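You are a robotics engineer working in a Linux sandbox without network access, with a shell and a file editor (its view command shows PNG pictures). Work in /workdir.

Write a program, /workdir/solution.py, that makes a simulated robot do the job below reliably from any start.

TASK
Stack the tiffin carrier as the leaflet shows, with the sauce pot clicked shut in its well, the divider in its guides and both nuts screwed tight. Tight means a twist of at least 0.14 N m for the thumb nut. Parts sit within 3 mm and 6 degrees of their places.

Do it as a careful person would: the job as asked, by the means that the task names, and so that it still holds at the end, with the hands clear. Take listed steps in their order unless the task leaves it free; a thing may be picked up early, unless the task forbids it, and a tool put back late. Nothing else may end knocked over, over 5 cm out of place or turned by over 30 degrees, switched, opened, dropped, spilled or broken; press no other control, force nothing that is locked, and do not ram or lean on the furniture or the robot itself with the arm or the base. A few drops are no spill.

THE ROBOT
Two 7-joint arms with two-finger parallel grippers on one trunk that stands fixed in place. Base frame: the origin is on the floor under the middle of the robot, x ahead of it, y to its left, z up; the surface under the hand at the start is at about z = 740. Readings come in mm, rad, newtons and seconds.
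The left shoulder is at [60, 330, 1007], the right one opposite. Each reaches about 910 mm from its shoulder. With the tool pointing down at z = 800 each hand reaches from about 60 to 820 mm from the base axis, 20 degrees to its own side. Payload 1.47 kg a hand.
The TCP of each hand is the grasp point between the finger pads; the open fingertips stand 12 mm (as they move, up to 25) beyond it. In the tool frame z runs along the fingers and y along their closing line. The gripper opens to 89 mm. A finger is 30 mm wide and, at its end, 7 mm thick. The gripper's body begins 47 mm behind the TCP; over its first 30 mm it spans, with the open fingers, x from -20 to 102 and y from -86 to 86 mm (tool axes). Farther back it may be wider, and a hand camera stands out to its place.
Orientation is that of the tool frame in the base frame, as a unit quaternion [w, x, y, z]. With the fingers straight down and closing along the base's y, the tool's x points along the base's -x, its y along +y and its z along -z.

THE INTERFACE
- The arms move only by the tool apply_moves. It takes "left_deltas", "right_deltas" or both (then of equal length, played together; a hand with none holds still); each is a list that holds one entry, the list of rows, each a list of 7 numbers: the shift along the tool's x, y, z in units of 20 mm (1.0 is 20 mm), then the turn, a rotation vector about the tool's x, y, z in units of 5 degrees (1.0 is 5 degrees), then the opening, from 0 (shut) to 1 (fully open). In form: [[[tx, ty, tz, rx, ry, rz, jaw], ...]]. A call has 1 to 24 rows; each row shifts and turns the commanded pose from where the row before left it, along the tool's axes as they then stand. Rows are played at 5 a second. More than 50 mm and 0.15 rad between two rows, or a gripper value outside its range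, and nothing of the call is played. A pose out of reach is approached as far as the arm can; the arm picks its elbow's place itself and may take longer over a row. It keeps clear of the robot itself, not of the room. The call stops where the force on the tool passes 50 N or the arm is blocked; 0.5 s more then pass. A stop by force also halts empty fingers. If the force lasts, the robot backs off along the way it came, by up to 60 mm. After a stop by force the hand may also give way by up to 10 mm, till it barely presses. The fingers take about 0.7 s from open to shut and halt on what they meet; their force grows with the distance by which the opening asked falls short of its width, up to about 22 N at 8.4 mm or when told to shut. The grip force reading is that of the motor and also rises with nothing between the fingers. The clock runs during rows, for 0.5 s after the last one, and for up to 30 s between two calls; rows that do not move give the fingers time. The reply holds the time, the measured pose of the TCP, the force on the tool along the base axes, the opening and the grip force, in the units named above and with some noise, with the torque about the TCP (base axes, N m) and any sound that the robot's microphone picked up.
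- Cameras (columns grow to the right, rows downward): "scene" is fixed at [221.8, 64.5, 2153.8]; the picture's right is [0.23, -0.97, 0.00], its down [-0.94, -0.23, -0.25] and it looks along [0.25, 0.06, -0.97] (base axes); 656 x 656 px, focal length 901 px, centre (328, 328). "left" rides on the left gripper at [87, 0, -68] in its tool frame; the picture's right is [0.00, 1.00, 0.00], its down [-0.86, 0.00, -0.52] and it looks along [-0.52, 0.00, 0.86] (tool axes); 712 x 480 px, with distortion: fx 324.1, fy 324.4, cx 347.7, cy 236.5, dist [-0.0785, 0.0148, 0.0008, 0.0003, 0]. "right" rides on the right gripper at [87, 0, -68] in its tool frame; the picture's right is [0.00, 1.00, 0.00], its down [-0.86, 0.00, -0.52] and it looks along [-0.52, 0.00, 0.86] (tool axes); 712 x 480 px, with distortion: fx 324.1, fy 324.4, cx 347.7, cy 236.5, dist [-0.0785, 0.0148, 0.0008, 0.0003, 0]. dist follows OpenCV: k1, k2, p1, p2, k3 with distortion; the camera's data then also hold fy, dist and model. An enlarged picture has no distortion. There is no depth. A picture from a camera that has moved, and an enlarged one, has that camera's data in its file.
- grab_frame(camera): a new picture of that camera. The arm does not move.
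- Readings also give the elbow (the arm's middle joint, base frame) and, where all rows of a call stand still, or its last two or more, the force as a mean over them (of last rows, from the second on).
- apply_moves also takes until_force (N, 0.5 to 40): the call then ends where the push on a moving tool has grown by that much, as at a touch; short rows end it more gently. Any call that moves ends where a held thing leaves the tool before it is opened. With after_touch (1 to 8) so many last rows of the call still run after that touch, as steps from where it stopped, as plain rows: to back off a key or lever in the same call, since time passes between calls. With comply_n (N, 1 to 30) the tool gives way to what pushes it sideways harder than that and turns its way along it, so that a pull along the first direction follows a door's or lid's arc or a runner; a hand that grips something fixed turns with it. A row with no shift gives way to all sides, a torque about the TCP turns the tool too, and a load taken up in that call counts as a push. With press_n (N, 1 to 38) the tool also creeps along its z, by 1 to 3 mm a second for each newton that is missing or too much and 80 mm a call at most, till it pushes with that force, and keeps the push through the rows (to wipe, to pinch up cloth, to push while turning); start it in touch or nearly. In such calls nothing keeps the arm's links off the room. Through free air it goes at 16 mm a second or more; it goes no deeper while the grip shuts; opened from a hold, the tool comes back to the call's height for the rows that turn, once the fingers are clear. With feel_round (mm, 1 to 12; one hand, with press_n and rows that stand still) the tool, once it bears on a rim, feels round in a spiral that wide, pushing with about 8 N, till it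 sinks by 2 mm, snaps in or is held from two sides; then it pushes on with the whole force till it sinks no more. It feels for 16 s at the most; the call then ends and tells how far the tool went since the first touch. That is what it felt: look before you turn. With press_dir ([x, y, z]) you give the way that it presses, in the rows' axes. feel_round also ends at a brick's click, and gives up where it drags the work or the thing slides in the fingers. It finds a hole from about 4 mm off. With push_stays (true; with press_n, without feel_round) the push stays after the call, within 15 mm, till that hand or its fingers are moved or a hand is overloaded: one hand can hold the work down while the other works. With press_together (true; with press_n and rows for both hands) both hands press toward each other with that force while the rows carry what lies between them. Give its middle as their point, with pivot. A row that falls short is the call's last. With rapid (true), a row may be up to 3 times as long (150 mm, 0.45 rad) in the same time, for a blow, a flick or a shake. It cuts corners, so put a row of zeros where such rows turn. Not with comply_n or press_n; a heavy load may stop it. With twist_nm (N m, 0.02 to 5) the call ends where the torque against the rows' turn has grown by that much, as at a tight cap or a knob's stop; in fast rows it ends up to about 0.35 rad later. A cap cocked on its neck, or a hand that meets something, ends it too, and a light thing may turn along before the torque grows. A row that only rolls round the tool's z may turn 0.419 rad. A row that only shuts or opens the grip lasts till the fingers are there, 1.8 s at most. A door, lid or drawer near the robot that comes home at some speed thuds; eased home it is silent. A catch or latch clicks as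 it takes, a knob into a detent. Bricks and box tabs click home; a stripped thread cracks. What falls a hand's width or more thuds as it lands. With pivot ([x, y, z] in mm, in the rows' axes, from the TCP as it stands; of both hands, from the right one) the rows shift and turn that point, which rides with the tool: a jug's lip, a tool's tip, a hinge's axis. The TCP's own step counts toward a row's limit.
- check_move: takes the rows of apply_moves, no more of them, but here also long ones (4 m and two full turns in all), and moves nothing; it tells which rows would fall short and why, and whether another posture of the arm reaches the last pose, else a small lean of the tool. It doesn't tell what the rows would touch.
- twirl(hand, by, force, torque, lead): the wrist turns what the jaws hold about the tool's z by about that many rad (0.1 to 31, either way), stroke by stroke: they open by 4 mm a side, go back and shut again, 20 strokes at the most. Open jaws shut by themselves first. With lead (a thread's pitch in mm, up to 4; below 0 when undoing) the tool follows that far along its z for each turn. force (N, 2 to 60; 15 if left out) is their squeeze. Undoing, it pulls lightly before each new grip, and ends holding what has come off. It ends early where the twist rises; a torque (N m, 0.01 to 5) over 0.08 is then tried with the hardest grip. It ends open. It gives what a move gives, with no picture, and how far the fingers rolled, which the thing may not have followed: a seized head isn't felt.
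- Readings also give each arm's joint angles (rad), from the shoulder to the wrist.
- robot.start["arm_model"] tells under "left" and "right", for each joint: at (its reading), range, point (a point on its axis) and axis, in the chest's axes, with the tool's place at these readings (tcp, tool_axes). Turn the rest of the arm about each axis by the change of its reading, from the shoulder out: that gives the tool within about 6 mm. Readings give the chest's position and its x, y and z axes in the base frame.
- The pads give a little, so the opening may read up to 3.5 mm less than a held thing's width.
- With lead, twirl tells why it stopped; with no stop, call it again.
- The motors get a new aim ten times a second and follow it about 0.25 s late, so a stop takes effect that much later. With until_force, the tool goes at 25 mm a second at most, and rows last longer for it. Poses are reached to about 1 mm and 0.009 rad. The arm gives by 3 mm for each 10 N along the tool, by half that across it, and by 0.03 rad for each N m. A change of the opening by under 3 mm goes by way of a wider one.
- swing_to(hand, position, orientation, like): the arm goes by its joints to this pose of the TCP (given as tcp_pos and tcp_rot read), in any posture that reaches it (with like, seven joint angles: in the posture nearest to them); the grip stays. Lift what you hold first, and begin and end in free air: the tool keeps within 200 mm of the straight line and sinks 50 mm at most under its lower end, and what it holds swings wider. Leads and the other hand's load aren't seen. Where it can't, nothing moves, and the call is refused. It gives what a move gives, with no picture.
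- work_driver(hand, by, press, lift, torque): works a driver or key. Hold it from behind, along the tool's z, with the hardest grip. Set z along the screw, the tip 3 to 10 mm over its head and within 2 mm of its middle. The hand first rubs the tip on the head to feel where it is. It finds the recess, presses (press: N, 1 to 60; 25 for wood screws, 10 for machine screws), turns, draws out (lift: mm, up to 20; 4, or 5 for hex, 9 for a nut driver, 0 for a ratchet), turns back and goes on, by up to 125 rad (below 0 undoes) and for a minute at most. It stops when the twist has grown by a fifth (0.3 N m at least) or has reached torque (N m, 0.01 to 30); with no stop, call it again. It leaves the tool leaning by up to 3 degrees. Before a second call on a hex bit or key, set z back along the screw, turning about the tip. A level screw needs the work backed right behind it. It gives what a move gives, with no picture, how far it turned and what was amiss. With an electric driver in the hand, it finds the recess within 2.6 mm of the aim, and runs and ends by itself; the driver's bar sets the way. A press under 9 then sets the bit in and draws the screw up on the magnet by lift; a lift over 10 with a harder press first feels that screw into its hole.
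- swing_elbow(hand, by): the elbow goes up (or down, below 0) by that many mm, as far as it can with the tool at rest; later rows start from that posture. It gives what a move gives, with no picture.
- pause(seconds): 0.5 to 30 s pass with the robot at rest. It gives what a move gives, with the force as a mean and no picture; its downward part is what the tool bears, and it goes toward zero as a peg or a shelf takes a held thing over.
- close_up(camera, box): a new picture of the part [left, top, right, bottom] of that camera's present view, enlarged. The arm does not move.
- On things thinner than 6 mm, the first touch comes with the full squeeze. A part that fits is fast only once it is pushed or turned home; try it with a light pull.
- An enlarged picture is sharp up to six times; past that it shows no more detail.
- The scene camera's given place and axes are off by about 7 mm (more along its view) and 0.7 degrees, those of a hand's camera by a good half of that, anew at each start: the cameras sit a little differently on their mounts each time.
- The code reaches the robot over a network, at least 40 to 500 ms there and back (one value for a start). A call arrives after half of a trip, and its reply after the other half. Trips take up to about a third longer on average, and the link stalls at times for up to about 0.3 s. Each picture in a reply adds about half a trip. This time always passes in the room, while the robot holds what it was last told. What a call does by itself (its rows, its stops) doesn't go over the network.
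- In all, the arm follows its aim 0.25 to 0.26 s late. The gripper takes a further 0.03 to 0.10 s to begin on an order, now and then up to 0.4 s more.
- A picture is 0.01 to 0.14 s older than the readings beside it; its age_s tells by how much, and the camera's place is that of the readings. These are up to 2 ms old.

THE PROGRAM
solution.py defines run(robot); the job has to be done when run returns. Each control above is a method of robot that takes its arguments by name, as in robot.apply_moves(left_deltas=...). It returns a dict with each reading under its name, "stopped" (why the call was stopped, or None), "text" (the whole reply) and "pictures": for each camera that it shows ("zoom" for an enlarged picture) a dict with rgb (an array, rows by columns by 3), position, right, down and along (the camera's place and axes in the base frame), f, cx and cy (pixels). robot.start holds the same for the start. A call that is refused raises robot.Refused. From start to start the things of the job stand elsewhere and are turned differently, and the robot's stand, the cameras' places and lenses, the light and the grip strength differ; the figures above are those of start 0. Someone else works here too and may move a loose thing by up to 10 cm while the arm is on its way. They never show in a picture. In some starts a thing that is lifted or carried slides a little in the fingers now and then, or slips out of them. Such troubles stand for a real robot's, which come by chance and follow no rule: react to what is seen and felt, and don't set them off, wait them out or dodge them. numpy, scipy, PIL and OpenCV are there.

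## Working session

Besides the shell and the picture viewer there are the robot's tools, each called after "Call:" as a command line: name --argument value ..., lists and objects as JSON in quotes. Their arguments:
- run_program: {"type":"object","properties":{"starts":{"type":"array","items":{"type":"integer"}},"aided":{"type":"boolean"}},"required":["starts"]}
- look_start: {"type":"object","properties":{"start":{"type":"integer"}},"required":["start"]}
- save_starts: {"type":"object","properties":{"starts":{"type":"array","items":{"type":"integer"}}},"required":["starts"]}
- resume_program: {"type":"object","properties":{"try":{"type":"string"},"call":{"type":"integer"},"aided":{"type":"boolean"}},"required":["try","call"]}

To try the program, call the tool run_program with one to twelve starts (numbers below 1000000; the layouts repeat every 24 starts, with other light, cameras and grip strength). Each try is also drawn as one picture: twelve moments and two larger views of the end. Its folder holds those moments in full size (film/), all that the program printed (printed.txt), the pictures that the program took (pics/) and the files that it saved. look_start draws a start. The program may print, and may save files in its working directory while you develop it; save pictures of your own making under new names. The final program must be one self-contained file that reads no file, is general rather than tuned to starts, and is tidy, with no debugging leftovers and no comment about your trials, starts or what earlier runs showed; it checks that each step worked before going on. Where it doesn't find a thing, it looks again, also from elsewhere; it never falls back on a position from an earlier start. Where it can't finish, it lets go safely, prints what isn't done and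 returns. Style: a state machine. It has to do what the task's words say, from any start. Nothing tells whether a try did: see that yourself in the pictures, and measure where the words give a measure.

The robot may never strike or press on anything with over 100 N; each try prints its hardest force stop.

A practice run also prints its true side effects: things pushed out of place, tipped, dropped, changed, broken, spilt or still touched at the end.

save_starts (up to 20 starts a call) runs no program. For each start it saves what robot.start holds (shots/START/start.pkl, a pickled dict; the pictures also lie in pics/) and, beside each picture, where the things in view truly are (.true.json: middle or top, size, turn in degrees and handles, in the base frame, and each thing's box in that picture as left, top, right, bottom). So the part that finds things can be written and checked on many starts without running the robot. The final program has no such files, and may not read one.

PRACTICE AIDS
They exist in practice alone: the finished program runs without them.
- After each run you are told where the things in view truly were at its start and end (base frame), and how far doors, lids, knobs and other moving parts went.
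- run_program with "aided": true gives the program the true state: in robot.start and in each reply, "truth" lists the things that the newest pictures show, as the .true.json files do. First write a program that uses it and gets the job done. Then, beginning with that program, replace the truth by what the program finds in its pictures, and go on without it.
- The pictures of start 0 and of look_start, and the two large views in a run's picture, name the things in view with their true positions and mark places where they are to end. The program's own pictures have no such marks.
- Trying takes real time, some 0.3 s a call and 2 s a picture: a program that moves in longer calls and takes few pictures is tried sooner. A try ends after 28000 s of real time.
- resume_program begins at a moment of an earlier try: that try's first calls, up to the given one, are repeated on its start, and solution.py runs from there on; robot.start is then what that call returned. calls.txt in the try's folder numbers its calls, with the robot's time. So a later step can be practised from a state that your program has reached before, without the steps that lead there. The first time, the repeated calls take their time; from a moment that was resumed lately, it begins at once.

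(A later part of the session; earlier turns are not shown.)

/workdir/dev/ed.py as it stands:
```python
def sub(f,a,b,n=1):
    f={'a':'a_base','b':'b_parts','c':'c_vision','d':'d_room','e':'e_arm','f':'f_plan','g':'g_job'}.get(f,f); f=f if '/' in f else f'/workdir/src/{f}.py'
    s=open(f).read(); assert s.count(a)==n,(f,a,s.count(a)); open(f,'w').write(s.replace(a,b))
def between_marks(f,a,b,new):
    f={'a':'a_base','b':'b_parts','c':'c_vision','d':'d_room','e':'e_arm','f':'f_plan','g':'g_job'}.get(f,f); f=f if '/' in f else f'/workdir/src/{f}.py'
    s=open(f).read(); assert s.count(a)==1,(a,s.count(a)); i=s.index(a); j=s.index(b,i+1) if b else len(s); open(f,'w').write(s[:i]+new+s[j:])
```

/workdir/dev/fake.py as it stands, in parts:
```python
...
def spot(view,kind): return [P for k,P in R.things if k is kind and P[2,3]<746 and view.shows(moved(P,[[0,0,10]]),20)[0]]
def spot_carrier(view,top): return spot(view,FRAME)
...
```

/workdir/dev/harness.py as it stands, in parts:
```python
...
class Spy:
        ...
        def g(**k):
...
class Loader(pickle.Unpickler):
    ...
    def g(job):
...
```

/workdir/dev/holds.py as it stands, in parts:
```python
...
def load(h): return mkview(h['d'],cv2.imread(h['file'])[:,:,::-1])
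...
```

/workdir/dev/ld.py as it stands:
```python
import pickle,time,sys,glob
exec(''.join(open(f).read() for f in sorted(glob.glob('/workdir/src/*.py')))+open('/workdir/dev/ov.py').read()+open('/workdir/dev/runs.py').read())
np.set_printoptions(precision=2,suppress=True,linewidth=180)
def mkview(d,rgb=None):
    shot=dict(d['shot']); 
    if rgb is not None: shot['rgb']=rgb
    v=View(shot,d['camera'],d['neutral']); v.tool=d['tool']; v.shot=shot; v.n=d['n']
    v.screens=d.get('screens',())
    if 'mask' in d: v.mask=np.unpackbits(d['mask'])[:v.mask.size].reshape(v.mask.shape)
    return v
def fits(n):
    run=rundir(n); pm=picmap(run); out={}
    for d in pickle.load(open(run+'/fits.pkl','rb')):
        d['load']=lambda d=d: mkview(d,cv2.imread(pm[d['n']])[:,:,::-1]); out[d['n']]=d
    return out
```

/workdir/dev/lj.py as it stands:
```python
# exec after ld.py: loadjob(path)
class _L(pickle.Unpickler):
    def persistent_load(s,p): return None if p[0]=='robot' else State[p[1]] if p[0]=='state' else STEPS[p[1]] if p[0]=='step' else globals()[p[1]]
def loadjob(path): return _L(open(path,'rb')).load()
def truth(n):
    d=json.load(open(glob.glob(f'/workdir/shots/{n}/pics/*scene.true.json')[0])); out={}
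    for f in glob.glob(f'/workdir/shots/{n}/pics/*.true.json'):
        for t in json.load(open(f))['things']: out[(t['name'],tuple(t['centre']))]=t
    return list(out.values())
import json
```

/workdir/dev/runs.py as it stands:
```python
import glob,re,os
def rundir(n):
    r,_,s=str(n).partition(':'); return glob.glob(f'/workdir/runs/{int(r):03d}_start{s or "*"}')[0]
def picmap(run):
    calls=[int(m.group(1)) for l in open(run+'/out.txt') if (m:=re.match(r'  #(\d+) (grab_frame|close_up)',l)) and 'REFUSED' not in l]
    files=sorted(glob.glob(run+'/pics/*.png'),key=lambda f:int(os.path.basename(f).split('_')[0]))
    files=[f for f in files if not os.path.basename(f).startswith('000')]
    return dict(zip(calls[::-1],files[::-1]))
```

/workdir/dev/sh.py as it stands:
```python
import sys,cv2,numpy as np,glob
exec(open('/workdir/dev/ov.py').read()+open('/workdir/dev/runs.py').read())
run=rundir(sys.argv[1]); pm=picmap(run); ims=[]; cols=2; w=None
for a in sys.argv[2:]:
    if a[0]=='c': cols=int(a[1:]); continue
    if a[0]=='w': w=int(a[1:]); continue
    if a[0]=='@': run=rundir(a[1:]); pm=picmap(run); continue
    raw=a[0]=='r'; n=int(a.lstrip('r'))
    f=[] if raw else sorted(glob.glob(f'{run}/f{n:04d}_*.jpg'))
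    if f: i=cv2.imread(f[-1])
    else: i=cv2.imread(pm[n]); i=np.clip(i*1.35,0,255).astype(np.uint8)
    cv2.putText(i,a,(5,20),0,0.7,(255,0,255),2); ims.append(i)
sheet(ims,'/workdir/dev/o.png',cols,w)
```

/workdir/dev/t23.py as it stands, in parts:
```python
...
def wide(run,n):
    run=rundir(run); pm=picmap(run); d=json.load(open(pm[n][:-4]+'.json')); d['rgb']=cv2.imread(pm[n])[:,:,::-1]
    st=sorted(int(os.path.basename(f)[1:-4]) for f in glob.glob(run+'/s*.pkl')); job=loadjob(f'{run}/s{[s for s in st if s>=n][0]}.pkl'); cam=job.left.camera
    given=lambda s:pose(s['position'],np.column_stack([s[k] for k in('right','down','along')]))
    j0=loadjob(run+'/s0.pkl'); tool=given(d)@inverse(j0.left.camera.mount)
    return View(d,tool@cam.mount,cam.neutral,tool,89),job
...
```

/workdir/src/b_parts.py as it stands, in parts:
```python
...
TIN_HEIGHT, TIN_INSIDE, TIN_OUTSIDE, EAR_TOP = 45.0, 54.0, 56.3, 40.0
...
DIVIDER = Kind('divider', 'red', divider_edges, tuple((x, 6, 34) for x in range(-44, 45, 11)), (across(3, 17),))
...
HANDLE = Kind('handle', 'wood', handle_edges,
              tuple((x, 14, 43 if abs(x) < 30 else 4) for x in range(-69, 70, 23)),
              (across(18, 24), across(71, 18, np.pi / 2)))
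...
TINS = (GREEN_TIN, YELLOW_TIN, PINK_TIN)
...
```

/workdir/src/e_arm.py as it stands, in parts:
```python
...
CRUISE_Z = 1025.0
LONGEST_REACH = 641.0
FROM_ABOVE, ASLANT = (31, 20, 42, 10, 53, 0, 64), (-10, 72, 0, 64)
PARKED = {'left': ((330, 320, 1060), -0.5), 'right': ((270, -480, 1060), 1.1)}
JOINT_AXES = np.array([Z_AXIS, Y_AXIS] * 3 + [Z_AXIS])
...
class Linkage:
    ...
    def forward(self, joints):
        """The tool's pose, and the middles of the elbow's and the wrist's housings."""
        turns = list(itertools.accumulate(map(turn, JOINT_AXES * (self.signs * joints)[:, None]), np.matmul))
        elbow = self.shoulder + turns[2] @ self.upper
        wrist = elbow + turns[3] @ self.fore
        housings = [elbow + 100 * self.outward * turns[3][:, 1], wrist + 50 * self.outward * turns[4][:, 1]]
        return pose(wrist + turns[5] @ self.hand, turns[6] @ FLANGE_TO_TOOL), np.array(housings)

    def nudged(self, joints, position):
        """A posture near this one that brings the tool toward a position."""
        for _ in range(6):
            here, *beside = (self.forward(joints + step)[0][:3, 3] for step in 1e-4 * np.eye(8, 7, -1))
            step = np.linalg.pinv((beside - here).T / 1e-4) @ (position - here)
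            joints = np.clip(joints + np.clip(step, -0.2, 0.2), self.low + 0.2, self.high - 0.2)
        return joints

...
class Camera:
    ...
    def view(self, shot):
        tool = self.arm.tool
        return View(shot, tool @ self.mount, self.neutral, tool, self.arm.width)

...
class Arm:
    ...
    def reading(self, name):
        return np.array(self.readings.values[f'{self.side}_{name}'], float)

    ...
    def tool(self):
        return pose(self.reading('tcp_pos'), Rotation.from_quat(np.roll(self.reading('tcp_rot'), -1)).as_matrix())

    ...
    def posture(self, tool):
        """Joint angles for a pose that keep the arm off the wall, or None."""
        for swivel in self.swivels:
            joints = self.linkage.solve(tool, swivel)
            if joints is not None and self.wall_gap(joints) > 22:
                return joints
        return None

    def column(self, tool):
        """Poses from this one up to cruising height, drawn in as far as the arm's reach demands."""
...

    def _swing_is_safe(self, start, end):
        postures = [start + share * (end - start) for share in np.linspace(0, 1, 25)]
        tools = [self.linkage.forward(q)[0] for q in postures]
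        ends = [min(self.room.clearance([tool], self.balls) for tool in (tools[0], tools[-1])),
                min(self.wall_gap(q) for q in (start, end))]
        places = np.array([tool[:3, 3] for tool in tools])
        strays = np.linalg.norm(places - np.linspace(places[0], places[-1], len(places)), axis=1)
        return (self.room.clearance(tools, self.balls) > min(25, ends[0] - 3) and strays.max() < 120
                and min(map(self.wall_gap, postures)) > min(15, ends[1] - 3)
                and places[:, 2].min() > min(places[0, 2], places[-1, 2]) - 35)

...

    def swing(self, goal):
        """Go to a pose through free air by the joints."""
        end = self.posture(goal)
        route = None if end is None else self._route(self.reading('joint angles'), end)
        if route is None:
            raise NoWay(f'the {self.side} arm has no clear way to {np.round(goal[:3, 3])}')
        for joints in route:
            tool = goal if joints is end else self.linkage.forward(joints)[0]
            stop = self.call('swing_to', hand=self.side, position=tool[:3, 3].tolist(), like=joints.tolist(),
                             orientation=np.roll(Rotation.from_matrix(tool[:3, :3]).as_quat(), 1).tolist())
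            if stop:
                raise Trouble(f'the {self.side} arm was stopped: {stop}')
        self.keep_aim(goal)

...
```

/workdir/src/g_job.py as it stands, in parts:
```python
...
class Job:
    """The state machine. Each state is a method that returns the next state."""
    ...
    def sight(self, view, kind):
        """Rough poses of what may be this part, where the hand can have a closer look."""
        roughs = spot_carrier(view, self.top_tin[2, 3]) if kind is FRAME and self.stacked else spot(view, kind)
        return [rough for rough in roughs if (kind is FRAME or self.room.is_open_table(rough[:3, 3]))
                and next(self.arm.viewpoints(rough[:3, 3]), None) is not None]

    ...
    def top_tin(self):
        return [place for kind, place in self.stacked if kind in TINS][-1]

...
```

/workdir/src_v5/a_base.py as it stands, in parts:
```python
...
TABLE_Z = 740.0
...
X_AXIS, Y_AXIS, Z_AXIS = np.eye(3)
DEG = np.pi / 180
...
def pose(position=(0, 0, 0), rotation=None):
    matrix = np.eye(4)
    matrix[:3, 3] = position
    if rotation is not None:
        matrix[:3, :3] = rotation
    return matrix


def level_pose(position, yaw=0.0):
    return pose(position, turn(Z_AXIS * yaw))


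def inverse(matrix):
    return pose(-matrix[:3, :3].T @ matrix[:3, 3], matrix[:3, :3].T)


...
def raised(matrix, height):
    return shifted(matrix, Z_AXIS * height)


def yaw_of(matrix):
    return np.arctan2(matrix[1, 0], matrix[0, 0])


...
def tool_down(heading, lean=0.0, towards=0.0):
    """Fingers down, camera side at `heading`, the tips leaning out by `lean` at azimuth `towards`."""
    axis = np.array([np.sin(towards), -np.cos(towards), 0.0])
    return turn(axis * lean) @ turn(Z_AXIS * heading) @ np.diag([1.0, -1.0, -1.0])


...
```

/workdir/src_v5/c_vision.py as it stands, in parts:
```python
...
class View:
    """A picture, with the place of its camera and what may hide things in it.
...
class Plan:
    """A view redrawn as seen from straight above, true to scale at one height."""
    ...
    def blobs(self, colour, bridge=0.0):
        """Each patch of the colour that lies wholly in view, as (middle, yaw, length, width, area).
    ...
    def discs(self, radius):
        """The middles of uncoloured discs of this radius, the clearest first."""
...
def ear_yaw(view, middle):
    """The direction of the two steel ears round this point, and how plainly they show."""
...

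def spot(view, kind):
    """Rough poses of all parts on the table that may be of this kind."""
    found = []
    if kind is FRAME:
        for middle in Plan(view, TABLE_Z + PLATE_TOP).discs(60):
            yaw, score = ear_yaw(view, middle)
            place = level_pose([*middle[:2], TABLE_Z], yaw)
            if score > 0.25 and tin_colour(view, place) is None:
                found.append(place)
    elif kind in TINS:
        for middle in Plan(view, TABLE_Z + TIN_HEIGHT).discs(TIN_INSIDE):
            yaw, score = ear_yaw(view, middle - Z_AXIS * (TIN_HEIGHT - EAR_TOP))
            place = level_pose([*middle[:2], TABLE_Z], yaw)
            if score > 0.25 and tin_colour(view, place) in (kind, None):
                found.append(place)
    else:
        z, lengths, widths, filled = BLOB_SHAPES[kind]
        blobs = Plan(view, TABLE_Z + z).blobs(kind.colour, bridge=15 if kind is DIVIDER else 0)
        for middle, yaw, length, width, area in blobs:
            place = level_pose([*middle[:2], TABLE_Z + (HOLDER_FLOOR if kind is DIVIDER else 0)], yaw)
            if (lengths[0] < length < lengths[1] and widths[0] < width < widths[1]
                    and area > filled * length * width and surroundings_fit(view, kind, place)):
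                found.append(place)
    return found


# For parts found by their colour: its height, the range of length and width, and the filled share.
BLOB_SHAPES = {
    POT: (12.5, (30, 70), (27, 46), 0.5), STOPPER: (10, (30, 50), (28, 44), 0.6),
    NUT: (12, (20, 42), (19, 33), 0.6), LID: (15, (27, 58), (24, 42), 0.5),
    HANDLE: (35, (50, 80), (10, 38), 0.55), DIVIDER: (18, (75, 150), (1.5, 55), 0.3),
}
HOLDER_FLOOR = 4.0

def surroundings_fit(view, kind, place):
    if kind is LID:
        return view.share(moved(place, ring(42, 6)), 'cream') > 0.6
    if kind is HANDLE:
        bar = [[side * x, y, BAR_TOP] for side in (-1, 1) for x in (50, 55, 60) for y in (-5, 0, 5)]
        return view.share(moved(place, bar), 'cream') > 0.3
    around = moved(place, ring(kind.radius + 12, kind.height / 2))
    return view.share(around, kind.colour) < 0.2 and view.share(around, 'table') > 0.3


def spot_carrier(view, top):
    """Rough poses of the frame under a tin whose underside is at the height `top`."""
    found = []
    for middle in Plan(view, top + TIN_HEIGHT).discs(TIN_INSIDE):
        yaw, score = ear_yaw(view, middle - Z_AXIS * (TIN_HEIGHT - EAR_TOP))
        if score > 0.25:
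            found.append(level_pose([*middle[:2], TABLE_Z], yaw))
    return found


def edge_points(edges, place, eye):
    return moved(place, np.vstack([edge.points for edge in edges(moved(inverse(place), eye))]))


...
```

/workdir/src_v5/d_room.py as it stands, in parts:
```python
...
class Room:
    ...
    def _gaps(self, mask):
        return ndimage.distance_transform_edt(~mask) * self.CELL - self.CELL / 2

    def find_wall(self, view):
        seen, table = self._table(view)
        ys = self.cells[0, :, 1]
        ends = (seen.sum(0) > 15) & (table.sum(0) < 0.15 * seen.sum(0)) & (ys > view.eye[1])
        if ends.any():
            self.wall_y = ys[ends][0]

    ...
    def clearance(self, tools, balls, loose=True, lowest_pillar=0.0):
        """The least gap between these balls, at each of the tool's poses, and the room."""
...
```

View /workdir/dev/o.png

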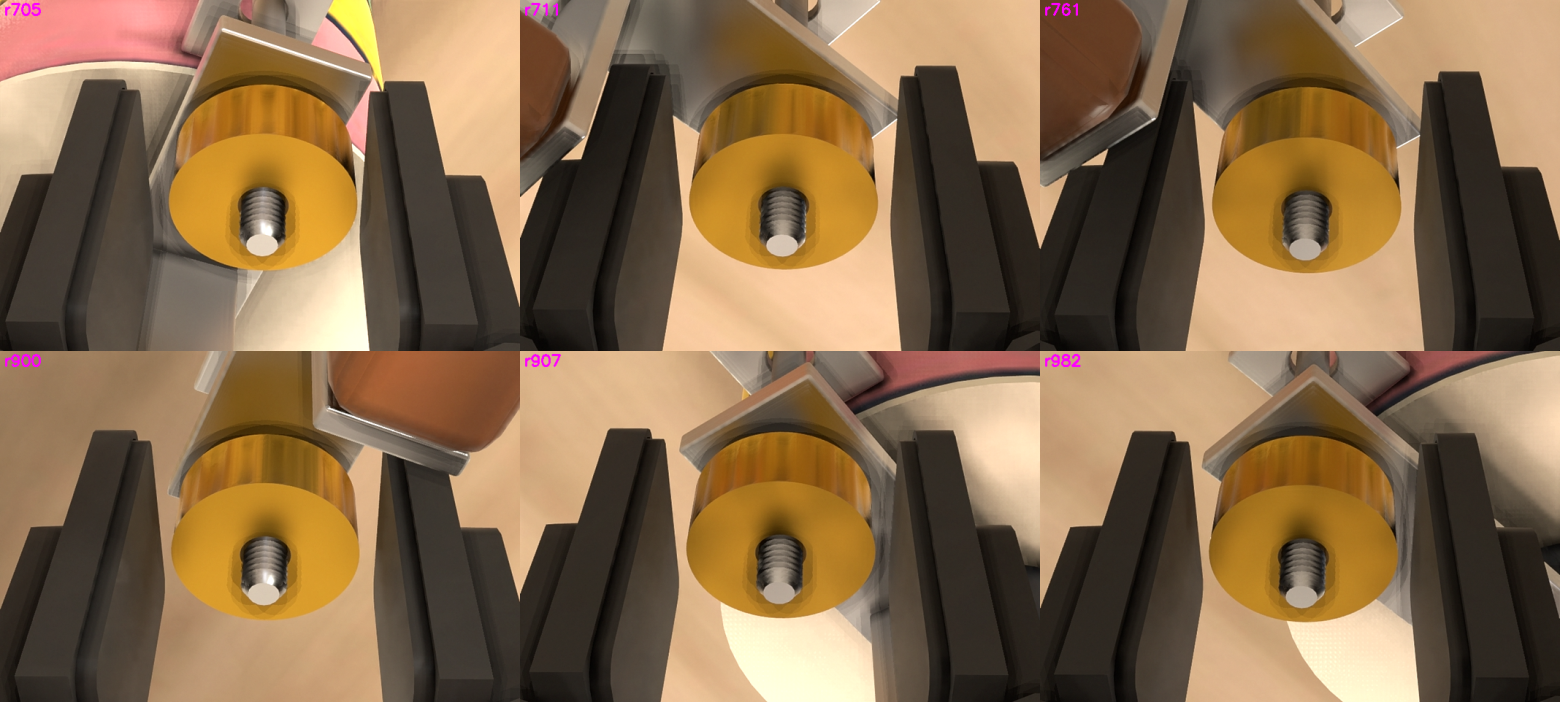

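```bash
cd /workdir && cat > dev/t26.py <<'EOF'
exec(open('/workdir/dev/ld.py').read()+open('/workdir/dev/lj.py').read())
for n in (0,6,9):
    j=loadjob(f'runs/020_start49/s{n}.pkl'); a=j.left
    print(n,'wall',j.room.wall_y,'q',a.reading('joint angles'),'tool',a.tool[:3,3],yaw_of(a.tool)/DEG,'elbow',a.reading('elbow'),'chest',j.readings.values.get('chest position'))
import glob
for r in sorted(glob.glob('runs/020_start*'))+['runs/015_start1','runs/019_start1']:
    fs=sorted(glob.glob(r+'/s[0-9]*.pkl'),key=lambda f:int(f.split('/s')[-1][:-4]))
    if len(fs)>1:
        try: print(r,loadjob(fs[1]).room.wall_y)
        except Exception as e: print(r,e)
EOF
python3 dev/t26.py; ls runs/020_start49/pics | head -8; ls runs/020_start49/film | head -20
```

```text
0 wall 620.0 q [-1.4  -0.5   1.08  2.17  0.46  1.26  2.61] tool [468.  388.2 990.9] 180.0 elbow [  85.3  204.2 1278.6] chest [-0.0, -0.1, 1007.0]
6 wall 504.0 q [-1.14  0.01  1.11  1.97 -0.44  1.72  0.34] tool [ 401.3  450.5 1007.6] 24.574744162863684 elbow [ 114.3  337.2 1299.8] chest [-0.1, -0.3, 1007.0]
9 wall 504.0 q [-1.15 -0.01  1.09  1.93 -0.41  1.74  0.3 ] tool [ 402.6  449.4 1023.2] 24.291171205176788 elbow [ 108.9  329.8 1299.5] chest [-0.0, -0.3, 1007.0]
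runs/020_start23 496.0
runs/020_start37 600.0
runs/020_start40 496.0
runs/020_start48 496.0
runs/020_start49 504.0
runs/020_start50 492.0
runs/020_start51 496.0
runs/020_start52 596.0
runs/020_start53 500.0
runs/020_start54 492.0
runs/020_start55 544.0
runs/020_start57 496.0
runs/015_start1 492.0
000_left.json
000_left.png
000_right.json
000_right.png
000_scene.json
000_scene.png
022_left.json
022_left.png
00_0s.png
01_64s.png
02_117s.png
03_167s.png
04_264s.png
05_405s.png
06_622s.png
07_810s.png
08_1000s.png
09_1173s.png
10_1443s.png
11_1715s.png
```

```bash
cd /workdir && for s in 23 37 40 48 49 50 51 52 53 54 55 57; do echo "-- $s: $(grep -E 'FIT fit_level carrier_edges' runs/020_start$s/out.txt | awk '{n=$4; for(i=1;i<=NF;i++){if($i=="yaw")y=$(i+1); if($i=="agree")a=$(i+1)}; printf "%s:%s/%s ",n,y,a}')"; done; grep -n -B12 "CARRIER moved \[ 1.35\|CARRIER moved \[1.35" runs/020_start55/out.txt | cut -c1-200 | tail -14
```

```text
-- 23: #125:92.2/0.74 #845:93.4/0.64 #1076:93.5/0.64 #1258:20.1/0.61 
-- 37: #103:-0.7/0.85 #357:0.1/0.95 #756:0.5/0.73 #1040:178.8/0.69 #1221:178.3/0.69 #1403:177.9/0.69 
-- 40: #105:82.8/0.70 #320:82.7/0.84 #398:82.9/0.84 #447:82.9/0.84 #969:83.8/0.76 #1526:82.9/0.62 #1708:82.9/0.63 #1890:82.6/0.61 
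-- 48: #96:94.6/0.75 #290:94.9/0.94 #1519:89.3/0.67 
-- 49: #110:83.0/0.80 #744:86.1/0.73 #939:86.2/0.63 #1121:85.2/0.63 #1304:80.1/0.64 
-- 50: #158:107.6/0.75 #275:107.7/0.94 
-- 51: #99:76.8/0.74 #837:76.4/0.74 #1392:75.2/0.70 #1574:74.7/0.70 #1761:58.7/0.15 #1772:74.4/0.68 
-- 52: #150:96.7/0.77 #769:97.5/0.75 #990:96.2/0.63 #1172:96.1/0.63 #1354:95.9/0.64 
-- 53: #97:89.9/0.67 
-- 54: #105:87.9/0.75 
-- 55: #134:88.4/0.81 #207:88.5/0.87 #806:87.8/0.73 #1149:-0.4/0.57 
-- 57: #104:78.4/0.78 #592:79.5/0.75 #1030:77.9/0.75 #1694:70.3/0.70 #1876:69.1/0.72 
1602-  #1140 1514s pause l [628.0, 303.4, 931.5] w30.8 F[-0.37, -0.13, 0.07] M[0.01, -0.03, -0.03]  
1603-  #1141 close_up [249, 257, 430, 379]
1604- FIT find_nut nut_edges #1141 at [627.81 303.39 899.95] yaw 87.8 tilt 0.0 moved [0.97 0.04 0.75] [0. 0. 0.] agree 0.98
1605-  #1142 1516s apply4 l [627.5, 303.3, 975.5] w30.8 F[1.4, 0.2, 0.6] M[0.04, -0.02, -0.02]  
1606-  #1143 1517s apply2 l [627.5, 304.3, 1023.9] w30.8 F[0.0, -0.8, 0.1] M[0.01, 0.03, -0.01]  
1607-  #1144 1518s apply2 l [627.5, 304.2, 1024.1] w88.6 F[0.03, 0.0, 0.38] M[0.02, -0.01, 0.01]  
1608-  #1145 1521s swing l [581.6, 242.1, 1024.7] w88.6 F[0.0, -0.1, 0.5] M[-0.02, -0.01, 0.01]  
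1609-  #1146 1522s apply1 l [582.3, 241.3, 1012.7] w88.6 F[-0.2, 0.5, -0.4] M[0.02, -0.01, -0.03]  
1610-  #1147 1523s pause l [582.2, 241.3, 1012.8] w88.6 F[0.03, -0.02, -0.23] M[0.01, 0.0, 0.0]  
1611-  #1148 grab_frame 
1612-  #1149 close_up [141, 98, 552, 375]
1613- FIT fit_level carrier_edges #1149 at [623.03 234.07 740.  ] yaw -0.4 tilt 0.0 moved [0.53 1.07 0.  ] [ 0.    0.   -0.42] agree 0.57
1614:  CARRIER moved [1.35 0.68] -88.22878880439104
```

```bash
cd /workdir && python3 dev/sh.py 020:55 r1148 1149 806 @020:51 1761 c2 w712
```

```text
(no output)
```

View /workdir/dev/o.png

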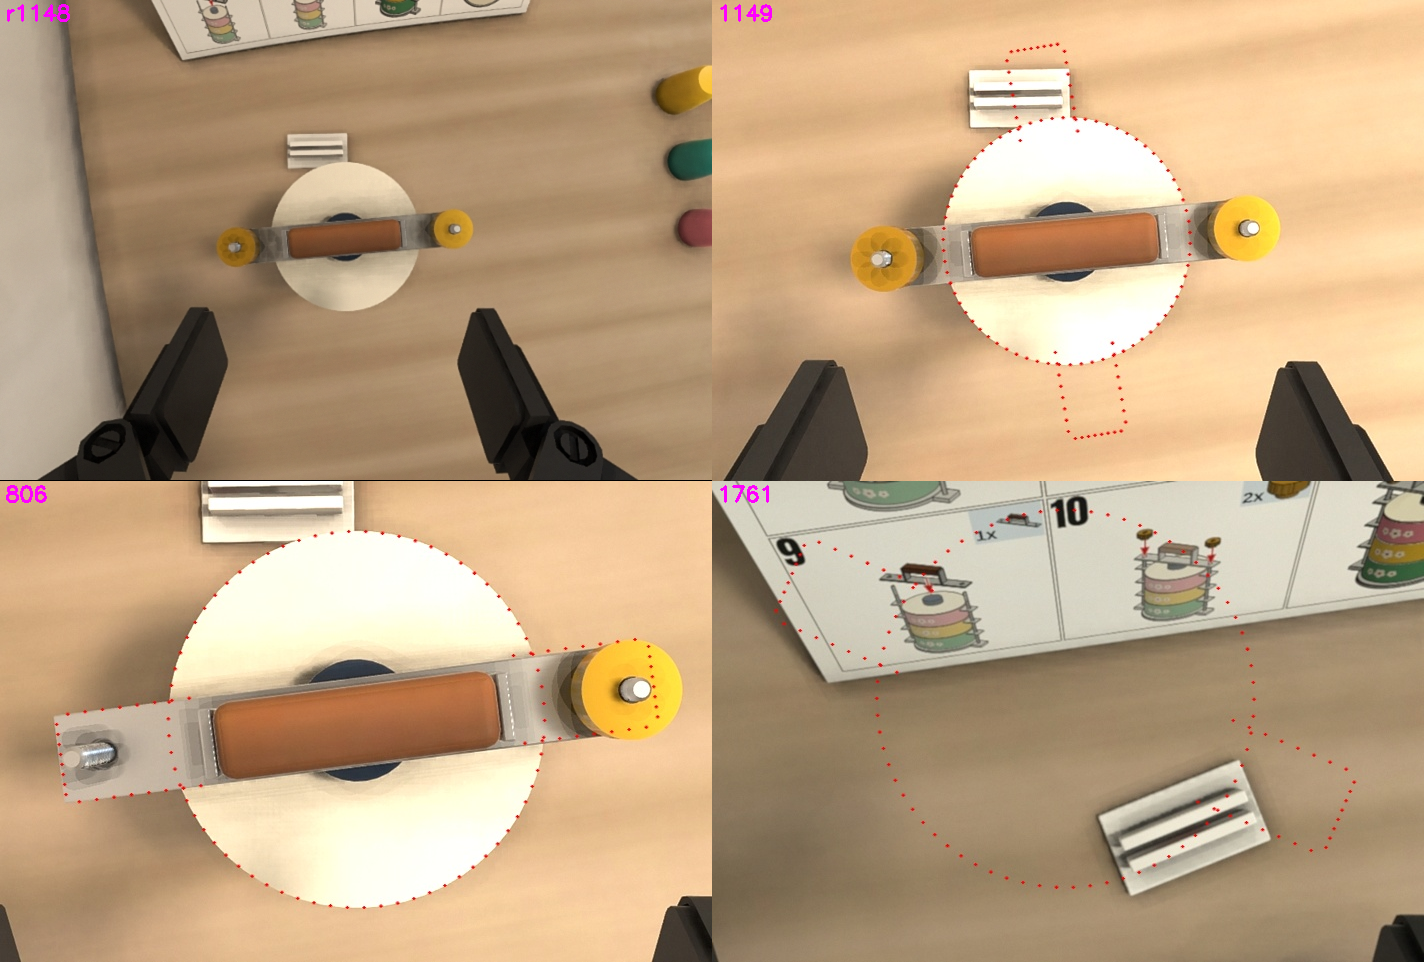

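```bash
cd /workdir && cat > /tmp/e.py <<'EOF'
import sys; sys.path.insert(0,'dev')
from ed import *
between_marks('e','    def _swing_is_safe(','    def swing(self','''    def _gaps(self, *postures):
        """The least gaps round the hand, and between the arm and the wall, in these postures."""
        tools = [self.linkage.forward(joints)[0] for joints in postures]
        return np.array([self.room.clearance(tools, self.balls), min(map(self.wall_gap, postures))])

    def _swing_is_safe(self, start, end):
        postures = np.linspace(start, end, 25)
        places = np.array([self.linkage.forward(joints)[0][:3, 3] for joints in postures])
        strays = np.linalg.norm(places - np.linspace(places[0], places[-1], len(places)), axis=1)
        return (strays.max() < 120 and places[:, 2].min() > min(places[0, 2], places[-1, 2]) - 35
                and (self._gaps(*postures) > np.minimum(SWING_GAPS, self._gaps(start, end) - 3)).all())

    def _route(self, start, end, depth=0):
        """Postures to swing through from one to another, each swing checked against the room."""
        if self._swing_is_safe(start, end):
            return [end]
        mirrored = start[1] * end[1] < 0 and abs(start[0] - end[0]) > 1.5
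        # The shoulder changes between its mirror postures while the upper arm stands upright.
        for inward, share in itertools.product((0, 0.25, 0.5), (0.5, 0, 1)) if mirrored and depth == 0 else ():
            total = end[0] + end[2] - inward * self.linkage.outward
            roll = start[6] + share * (end[6] - start[6])
            vias = [np.array([first, 0, total - first, 1.8, 0, np.pi - 1.8, roll]) for first in (start[0], end[0])]
            if (self._gaps(*vias) > SWING_GAPS).all() and all(map(self._swing_is_safe, [start, *vias], [*vias, end])):
                return [*vias, end]
        halfway = self.linkage.forward((start + end) / 2)[0]
        first, last = (self.linkage.forward(joints)[0][:3, 3] for joints in (start, end))
        middle = (first + last) / 2
        middle[2] = max(middle[2], CRUISE_Z)
        roomy = np.array([480, 0.5 * self.linkage.shoulder[1], 1060])
        vias = [self.posture(pose(middle + share * (roomy - middle), halfway[:3, :3])) for share in (0.0, 0.5, 1.0)]
        for via in [self.linkage.nudged((start + end) / 2, middle), *vias] if depth < 3 else ():
            if via is None or (self._gaps(via) <= SWING_GAPS).any():
                continue
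            before = self._route(start, via, depth + 1)
            after = None if before is None else self._route(via, end, depth + 1)
            if after is not None:
                return before + after
        return None

''')
sub('e','LONGEST_REACH = 641.0\n','LONGEST_REACH = 641.0\nSWING_GAPS = np.array([25.0, 15.0])\n')
# carrier by its handle
sub('c','''def spot(view, kind):
    """Rough poses of all parts on the table that may be of this kind."""''','''def spot(view, kind):
    """Rough poses of all parts on the table that may be of this kind."""''')
between_marks('c','''    else:
        z, lengths, widths, filled = BLOB_SHAPES[kind]''','# For parts found by their colour','''    else:
        found = spot_by_colour(view, kind, TABLE_Z)
    return found


''')
sub('c','''def surroundings_fit(view''','''def spot_by_colour(view, kind, floor):
    """Rough poses of the parts of a kind that stand on the height `floor`."""
    found = []
    z, lengths, widths, filled = BLOB_SHAPES[kind]
    for middle, yaw, length, width, area in Plan(view, floor + z).blobs(kind.colour, 15 if kind is DIVIDER else 0):
        place = level_pose([*middle[:2], floor + (HOLDER_FLOOR if kind is DIVIDER else 0)], yaw)
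        if (lengths[0] < length < lengths[1] and widths[0] < width < widths[1]
                and area > filled * length * width and surroundings_fit(view, kind, place)):
            found.append(place)
    return found


def surroundings_fit(view''')
between_marks('c','def spot_carrier(view, top):','def edge_points(','''def spot_carrier(view, stacked):
    """Rough poses of the frame under these parts, given as (kind, pose): by its handle, or its top tin."""
    kind, top = [(kind, place[2, 3]) for kind, place in stacked if kind in (*TINS, HANDLE)][-1]
    if kind is HANDLE:
        return [raised(place, TABLE_Z - top) for place in spot_by_colour(view, HANDLE, top)]
    found = []
    for middle in Plan(view, top + TIN_HEIGHT).discs(TIN_INSIDE):
        yaw, score = ear_yaw(view, middle - Z_AXIS * (TIN_HEIGHT - EAR_TOP))
        if score > 0.25:
            found.append(level_pose([*middle[:2], TABLE_Z], yaw))
    return found


''')
sub('g','spot_carrier(view, self.top_tin[2, 3])','spot_carrier(view, self.stacked)')
EOF
python3 /tmp/e.py; cat dev/t23.py | head -30; ls shots | tr '\n' ' '
```

```text
exec(open('dev/ld.py').read()); exec(open('dev/lj.py').read())
def wide(run,n):
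    run=rundir(run); pm=picmap(run); d=json.load(open(pm[n][:-4]+'.json')); d['rgb']=cv2.imread(pm[n])[:,:,::-1]
    st=sorted(int(os.path.basename(f)[1:-4]) for f in glob.glob(run+'/s*.pkl')); job=loadjob(f'{run}/s{[s for s in st if s>=n][0]}.pkl'); cam=job.left.camera
    given=lambda s:pose(s['position'],np.column_stack([s[k] for k in('right','down','along')]))
    j0=loadjob(run+'/s0.pkl'); tool=given(d)@inverse(j0.left.camera.mount)
    return View(d,tool@cam.mount,cam.neutral,tool,89),job
if __name__=='__main__':
    v,job=wide('16:40',334)
    for b in Plan(v,TABLE_Z+18).blobs('red'): print(b,surroundings_fit(v,DIVIDER,level_pose([*b[0][:2],744],b[1])))
    p=Plan(v,TABLE_Z+18); L=p.likeness('red'); i,j=np.unravel_index(np.linalg.norm(p.points[...,:2]-(773,64),axis=2).argmin(),L.shape)
    print((L[i-6:i+7,j-36:j+37:2]*9).astype(int))
0 1 10 11 12 13 14 15 16 17 18 19 2 20 21 22 23 3 4 5 6 7 8 9 
```

```bash
cd /workdir && cat > dev/t27.py <<'EOF'
src=open('dev/t23.py').read().split("if __name__")[0]; exec(src)
import re
for s in (23,37,40,48,49,51,52,55,57):
    for m in re.finditer(r'FIT fit_level carrier_edges #(\d+) at \[(.*?)\] yaw (\S+)',open(f'runs/020_start{s}/out.txt').read()):
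        n=int(m[1])-1
        if n<700: continue
        try: v,job=wide(f'20:{s}',n)
        except IndexError:
            st=max(int(os.path.basename(f)[1:-4]) for f in glob.glob(f'runs/020_start{s}/s*.pkl'))
            run=rundir(f'20:{s}'); pm=picmap(run); d=json.load(open(pm[n][:-4]+'.json')); d['rgb']=cv2.imread(pm[n])[:,:,::-1]
            job=loadjob(f'{run}/s{st}.pkl'); cam=job.left.camera; j0=loadjob(run+'/s0.pkl')
            tool=pose(d['position'],np.column_stack([d[k] for k in('right','down','along')]))@inverse(j0.left.camera.mount); v=View(d,tool@cam.mount,cam.neutral,tool,89)
        print(s,n,m[2],m[3],'->',[(p[:2,3].round(1),round(yaw_of(p)/DEG%180,1)) for p in spot_carrier(v,job.stacked)])
EOF
python3 dev/t27.py
cat > dev/t28.py <<'EOF'
exec(open('/workdir/dev/ld.py').read()+open('/workdir/dev/lj.py').read())
class R: pass
starts=[pickle.load(open(f,'rb')) for f in sorted(glob.glob('shots/*/start.pkl'))]
jobs=[]
for st in starts:
    r=R(); r.start=st; jobs.append(('shot',Job(r)))
for f in sorted(glob.glob('runs/02*/s0.pkl')+glob.glob('runs/016*/s0.pkl')): jobs.append((f[5:-7],loadjob(f)))
for name,job in jobs:
    job.room.find_wall(job.left.camera.view(job.left.camera.shot)); out=[]
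    for a in (job.right,job.left):
        q=a.reading('joint angles'); T=a.column(a.tool)[-1]; q=a.linkage.nudged(q,T[:3,3]) if T[2,3]>a.tool[2,3] else q
        p,h=PARKED[a.side]; t=time.time(); route=a._route(q,a.posture(pose(p,tool_down(h))))
        out.append('NONE' if route is None else f'{len(route)} {a._gaps(*np.vstack([np.linspace(u,v,25) for u,v in zip([q,*route],route)])).round()} start {a._gaps(q).round()}')
    print(name,job.room.wall_y,*out)
EOF
python3 dev/t28.py
```

```text
23 844 639.87 143.02 740.   93.4 -> [(array([637.8, 145. ]), np.float64(90.0))]
23 1075 639.14 143.78 740.   93.5 -> [(array([637.8, 145.8]), np.float64(90.0))]
23 1257 646.22 143.27 740.   20.1 -> [(array([644.3, 145.2]), np.float64(84.5))]
37 755 571.81 202.5  740.   0.5 -> [(array([572.2, 202. ]), np.float64(0.0))]
37 1039 573.48 202.67 740.   178.8 -> [(array([573. , 202.6]), np.float64(177.7))]
37 1220 573.67 202.45 740.   178.3 -> [(array([573. , 202.5]), np.float64(178.0))]
37 1402 573.13 202.13 740.   177.9 -> [(array([572.5, 202.2]), np.float64(176.6))]
40 968 641.31 139.31 740.   83.8 -> [(array([642.6, 139.3]), np.float64(83.7))]
40 1525 638.53 142.77 740.   82.9 -> [(array([639.3, 143.1]), np.float64(83.1))]
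40 1707 639.28 142.01 740.   82.9 -> [(array([640. , 142.4]), np.float64(82.9))]
40 1889 639.66 141.22 740.   82.6 -> [(array([640.3, 141.1]), np.float64(82.4))]
48 1518 606.21 172.15 740.   89.3 -> [(array([605.1, 174.4]), np.float64(87.6))]
49 743 640.98 175.61 740.   86.1 -> [(array([639.2, 176.3]), np.float64(84.6))]
49 938 640.11 176.87 740.   86.2 -> [(array([637.9, 177.9]), np.float64(83.9))]
49 1120 640.19 176.76 740.   85.2 -> [(array([638. , 177.6]), np.float64(83.2))]
49 1303 640.61 176.09 740.   80.1 -> [(array([638.4, 176.8]), np.float64(82.1))]
51 836 612.42 138.57 740.   76.4 -> [(array([613.9, 139. ]), np.float64(76.8))]
51 1391 613.44 141.58 740.   75.2 -> [(array([614.3, 141.4]), np.float64(74.9))]
51 1573 613.19 141.29 740.   74.7 -> [(array([614.2, 141.5]), np.float64(74.6))]
51 1760 805.25 231.62 740.   58.7 -> []
51 1771 613.13 141.28 740.   74.4 -> [(array([614.5, 141.3]), np.float64(74.1))]
52 768 636.28 219.14 740.   97.5 -> [(array([634.9, 217.9]), np.float64(96.7))]
52 989 637.   219.66 740.   96.2 -> [(array([635.2, 219.3]), np.float64(95.7))]
52 1171 636.75 219.52 740.   96.1 -> [(array([634.9, 219.3]), np.float64(95.2))]
52 1353 636.55 219.34 740.   95.9 -> [(array([634.4, 219.2]), np.float64(95.2))]
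55 805 621.86 232.98 740.   87.8 -> [(array([621.7, 232.3]), np.float64(87.0))]
55 1148 623.03 234.07 740.   -0.4 -> [(array([622.7, 233.7]), np.float64(85.2))]
57 1029 573.82 162.11 740.   77.9 -> [(array([573.8, 159.2]), np.float64(77.9))]
57 1693 579.08 164.02 740.   70.3 -> [(array([579. , 161.2]), np.float64(70.2))]
57 1875 578.93 165.15 740.   69.1 -> [(array([578.8, 163.4]), np.float64(69.0))]
shot 492.0 1 [460. 587.] start [460. 587.] NONE
shot 492.0 1 [445. 573.] start [445. 573.] NONE
shot 492.0 1 [447. 576.] start [447. 576.] 4 [94. -5.] start [103.  -5.]
shot 500.0 1 [525. 648.] start [525. 648.] 5 [102.  -4.] start [190.  -4.]
shot 492.0 1 [526. 649.] start [526. 649.] 4 [ 94. -15.] start [155. -15.]
shot 604.0 1 [954. 874.] start [954. 926.] 3 [ 67. 104.] start [ 67. 104.]
shot 500.0 1 [552. 680.] start [552. 680.] 4 [102. -15.] start [146. -15.]
shot 500.0 1 [470. 596.] start [470. 596.] NONE
shot 504.0 1 [490. 621.] start [490. 621.] 4 [106.  -2.] start [177.  -2.]
shot 496.0 1 [484. 612.] start [484. 612.] 4 [98. -9.] start [156.  -9.]
shot 496.0 1 [450. 579.] start [450. 579.] NONE
shot 596.0 1 [503. 632.] start [503. 632.] 3 [ 80. 103.] start [149. 185.]
shot 500.0 1 [434. 567.] start [434. 567.] 5 [32. 16.] start [32. 36.]
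shot 496.0 1 [489. 613.] start [489. 613.] NONE
shot 496.0 1 [467. 596.] start [467. 596.] NONE
shot 492.0 1 [500. 622.] start [500. 622.] NONE
shot 496.0 1 [467. 596.] start [467. 596.] 3 [ 98. -10.] start [145. -10.]
shot 496.0 1 [492. 616.] start [492. 616.] 4 [98. -9.] start [170.  -9.]
shot 600.0 1 [537. 667.] start [537. 667.] 3 [ 68. 107.] start [ 84. 134.]
shot 492.0 1 [871. 763.] start [940. 828.] NONE
shot 492.0 1 [522. 649.] start [522. 649.] NONE
shot 544.0 1 [456. 585.] start [456. 585.] 3 [28. 50.] start [75. 99.]
shot 488.0 1 [442. 571.] start [442. 571.] 3 [ 90. -23.] start [ 98. -23.]
shot 500.0 1 [879. 771.] start [952. 836.] 4 [102.   1.] start [134.   1.]
016_start18 496.0 1 [450. 579.] start [450. 579.] NONE
016_start19 596.0 1 [503. 632.] start [503. 632.] 3 [ 80. 103.] start [149. 185.]
016_start20 496.0 1 [489. 613.] start [489. 613.] NONE
016_start21 496.0 1 [467. 596.] start [467. 596.] NONE
016_start22 492.0 1 [500. 622.] start [500. 622.] NONE
016_start23 496.0 1 [467. 596.] start [467. 596.] 3 [ 98. -10.] start [145. -10.]
016_start28 596.0 1 [529. 661.] start [529. 661.] 3 [56. 96.] start [56. 99.]
016_start33 496.0 1 [534. 664.] start [534. 664.] 3 [50. 16.] start [62. 53.]
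016_start34 492.0 1 [449. 578.] start [449. 578.] NONE
016_start37 600.0 2 [485. 617.] start [485. 617.] 3 [54. 98.] start [ 54. 102.]
016_start40 496.0 1 [464. 593.] start [464. 593.] 4 [ 98. -13.] start [121. -13.]
016_start8 488.0 1 [442. 571.] start [442. 571.] 3 [ 90. -23.] start [ 98. -23.]
020_start23 496.0 1 [467. 596.] start [467. 596.] 3 [ 98. -10.] start [145. -10.]
020_start37 600.0 2 [485. 617.] start [485. 617.] 3 [54. 98.] start [ 54. 102.]
020_start40 496.0 1 [464. 593.] start [464. 593.] 4 [ 98. -13.] start [121. -13.]
020_start48 496.0 1 [875. 759.] start [927. 798.] 3 [59. 15.] start [ 81. 100.]
020_start49 504.0 1 [490. 621.] start [490. 621.] NONE
020_start50 492.0 1 [434. 562.] start [434. 562.] NONE
020_start51 496.0 1 [505. 629.] start [505. 629.] 4 [98. -9.] start [132.  -9.]
020_start52 596.0 1 [502. 632.] start [502. 632.] 3 [45. 85.] start [45. 85.]
020_start53 500.0 1 [499. 622.] start [499. 622.] 4 [102.  -6.] start [180.  -6.]
020_start54 492.0 1 [509. 632.] start [509. 632.] 1 [23. 95.] start [23. 95.]
020_start55 544.0 1 [506. 635.] start [506. 635.] 3 [13. 49.] start [13. 49.]
020_start57 496.0 1 [501. 628.] start [501. 628.] NONE
```

```bash
cd /workdir && cat > dev/t29.py <<'EOF'
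src=open('dev/t28.py').read().split("for name,job in jobs:")[0]; exec(src)
for name,job in jobs[:24:2]+jobs[-12:]:
    job.room.find_wall(job.left.camera.view(job.left.camera.shot)); a=job.left
    q=a.reading('joint angles'); T=a.column(a.tool)[-1]; start=a.linkage.nudged(q,T[:3,3]) if T[2,3]>a.tool[2,3] else q
    p,h=PARKED['left']; end=a.posture(pose(p,tool_down(h))); out=[]
    for inward,share in itertools.product((0,.25,.5),(.5,0)):
        total=end[0]+end[2]-inward; roll=start[6]+share*(end[6]-start[6])
        vias=[np.array([first,0,total-first,1.8,0,np.pi-1.8,roll]) for first in (start[0],end[0])]
        out.append(' '.join(f'{g[0]:.0f}/{g[1]:.0f}' for g in [a._gaps(*np.linspace(u,v,25)) for u,v in zip([start,*vias],[*vias,end])]))
    print(name,job.room.wall_y,start[:3].round(1),a._gaps(start).round(),' | '.join(out))
print(end)
EOF
python3 dev/t29.py
```

```text
shot 492.0 [-1.1 -0.5  0.8] [37. 66.] -22/-2 -22/-2 -22/-2 | -4/-2 -4/-2 -4/-2 | -144/-94 -144/-94 -144/-94 | -122/-94 -122/-94 -122/-94 | -248/-174 -248/-174 -248/-174 | -222/-174 -222/-174 -222/-174
shot 492.0 [ 0.4 -0.2 -0.3] [103.  -5.] 15/-5 15/-2 15/-2 | -4/-5 -4/-2 -4/-2 | -100/-94 -100/-94 -100/-94 | -111/-94 -111/-94 -111/-94 | -199/-174 -199/-174 -199/-174 | -201/-174 -201/-174 -201/-174
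shot 492.0 [ 0.4 -0.5 -0.1] [155. -15.] 15/-15 15/-1 15/-1 | 0/-15 0/-1 0/-1 | -99/-94 -99/-94 -99/-94 | -104/-94 -104/-94 -104/-94 | -198/-174 -198/-174 -198/-174 | -194/-174 -194/-174 -194/-174
shot 500.0 [ 0.6 -0.3 -0.4] [146. -15.] 23/-15 23/7 23/7 | 9/-15 9/7 9/7 | -91/-86 -91/-86 -91/-86 | -96/-86 -96/-86 -96/-86 | -190/-165 -190/-165 -190/-165 | -186/-165 -186/-165 -186/-165
shot 504.0 [ 0.4 -0.4 -0.1] [177.  -2.] 27/-2 27/10 27/10 | 13/-2 13/10 13/10 | -87/-82 -87/-82 -87/-82 | -91/-82 -91/-82 -91/-82 | -186/-162 -186/-162 -186/-162 | -183/-162 -183/-162 -183/-162
shot 496.0 [-1.  -0.6  0.8] [ 97. 119.] -20/2 -20/2 -20/2 | -2/2 -2/2 -2/2 | -141/-90 -141/-90 -141/-90 | -117/-90 -117/-90 -117/-90 | -243/-170 -243/-170 -243/-170 | -216/-170 -216/-170 -216/-170
shot 500.0 [-0.5 -0.1  0.4] [32. 36.] -19/7 -19/7 -19/7 | 1/7 1/7 1/7 | -137/-86 -137/-86 -137/-86 | -111/-86 -111/-86 -111/-86 | -238/-165 -238/-165 -238/-165 | -206/-165 -206/-165 -206/-165
shot 496.0 [-1.  -0.5  0.8] [57. 86.] -19/3 -19/3 -19/3 | -2/3 -2/3 -2/3 | -140/-90 -140/-90 -140/-90 | -117/-90 -117/-90 -117/-90 | -243/-169 -243/-169 -243/-169 | -216/-169 -216/-169 -216/-169
shot 496.0 [ 0.3 -0.5 -0.1] [145. -10.] 19/-10 19/3 19/3 | 3/-10 3/3 3/3 | -95/-90 -95/-90 -95/-90 | -102/-90 -102/-90 -102/-90 | -194/-169 -194/-169 -194/-169 | -191/-169 -191/-169 -191/-169
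shot 600.0 [-1.2 -0.6  0.6] [ 84. 134.] 68/107 91/107 91/107 | 83/107 110/107 108/107 | -33/14 -33/14 -33/14 | -11/14 -11/14 -11/14 | -140/-65 -140/-65 -140/-65 | -116/-65 -116/-65 -116/-65
shot 492.0 [-0.4 -0.3  0.2] [ 4. 17.] -28/-1 -25/-1 -25/-1 | -7/-1 -7/-1 -7/-1 | -145/-94 -145/-94 -145/-94 | -121/-94 -121/-94 -121/-94 | -247/-173 -247/-173 -247/-173 | -218/-173 -218/-173 -218/-173
shot 488.0 [ 0.8 -0.2 -0.7] [ 98. -23.] 11/-23 11/-5 11/-5 | -3/-23 -3/-5 -3/-5 | -103/-98 -103/-98 -103/-98 | -108/-98 -108/-98 -108/-98 | -202/-177 -202/-177 -202/-177 | -198/-177 -198/-177 -198/-177
020_start23 496.0 [ 0.3 -0.5 -0.1] [145. -10.] 19/-10 19/3 19/3 | 3/-10 3/3 3/3 | -95/-90 -95/-90 -95/-90 | -102/-90 -102/-90 -102/-90 | -194/-169 -194/-169 -194/-169 | -191/-169 -191/-169 -191/-169
020_start37 600.0 [-1.4 -0.5  0.8] [ 54. 102.] 54/98 90/107 90/107 | 54/98 109/107 109/107 | -33/14 -33/14 -33/14 | -12/14 -12/14 -12/14 | -140/-65 -140/-65 -140/-65 | -116/-65 -116/-65 -116/-65
020_start40 496.0 [ 0.6 -0.3 -0.4] [121. -13.] 19/-13 19/3 19/3 | 4/-13 4/3 4/3 | -95/-90 -95/-90 -95/-90 | -100/-90 -100/-90 -100/-90 | -194/-169 -194/-169 -194/-169 | -190/-169 -190/-169 -190/-169
020_start48 496.0 [-0.9 -0.6  0.7] [ 81. 100.] -20/2 -20/2 -20/2 | -2/2 -2/2 -2/2 | -141/-90 -141/-90 -141/-90 | -117/-90 -117/-90 -117/-90 | -243/-170 -243/-170 -243/-170 | -216/-170 -216/-170 -216/-170
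020_start49 504.0 [-1.4 -0.6  1. ] [32. 77.] -10/10 -8/10 -8/10 | 9/10 9/10 9/10 | -131/-82 -131/-82 -131/-82 | -109/-82 -109/-82 -109/-82 | -236/-162 -236/-162 -236/-162 | -211/-162 -211/-162 -211/-162
020_start50 492.0 [-1.  -0.6  0.8] [ 85. 112.] -24/-1 -24/-1 -24/-1 | -6/-1 -6/-1 -6/-1 | -144/-94 -144/-94 -144/-94 | -121/-94 -121/-94 -121/-94 | -247/-174 -247/-174 -247/-174 | -220/-174 -220/-174 -220/-174
020_start51 496.0 [ 0.3 -0.4 -0.1] [132.  -9.] 19/-9 19/3 19/3 | 2/-9 2/3 2/3 | -95/-90 -95/-90 -95/-90 | -103/-90 -103/-90 -103/-90 | -195/-169 -195/-169 -195/-169 | -193/-169 -193/-169 -193/-169
020_start52 596.0 [-1.  -0.3  0.6] [45. 85.] 45/85 83/103 83/103 | 45/85 101/103 101/103 | -39/10 -39/10 -39/10 | -17/10 -17/10 -17/10 | -144/-70 -144/-70 -144/-70 | -119/-70 -119/-70 -119/-70
020_start53 500.0 [ 0.4 -0.4 -0.1] [180.  -6.] 23/-6 23/7 23/7 | 10/-6 10/7 10/7 | -91/-86 -91/-86 -91/-86 | -94/-86 -94/-86 -94/-86 | -190/-166 -190/-166 -190/-166 | -187/-166 -187/-166 -187/-166
020_start54 492.0 [ 1.2  1.1 -2. ] [23. 95.] -35/-1 -11/-1 -11/-1 | -7/-1 -1/-1 -7/-1 | -137/-94 -137/-94 -137/-94 | -113/-94 -113/-94 -113/-94 | -246/-173 -246/-173 -246/-173 | -222/-173 -222/-173 -222/-173
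020_start55 544.0 [-1.2 -0.3  0.8] [13. 49.] 13/49 31/50 31/50 | 13/49 48/50 48/50 | -91/-42 -91/-42 -91/-42 | -69/-42 -69/-42 -69/-42 | -196/-122 -196/-122 -196/-122 | -170/-122 -170/-122 -170/-122
020_start57 496.0 [-1.1 -0.6  0.7] [70. 99.] -18/2 -18/2 -18/2 | -1/2 -1/2 -1/2 | -140/-90 -140/-90 -140/-90 | -118/-90 -118/-90 -118/-90 | -244/-170 -244/-170 -244/-170 | -218/-170 -218/-170 -218/-170
[ 2.57  0.8  -2.75  2.37  0.28  1.53 -0.8 ]
```

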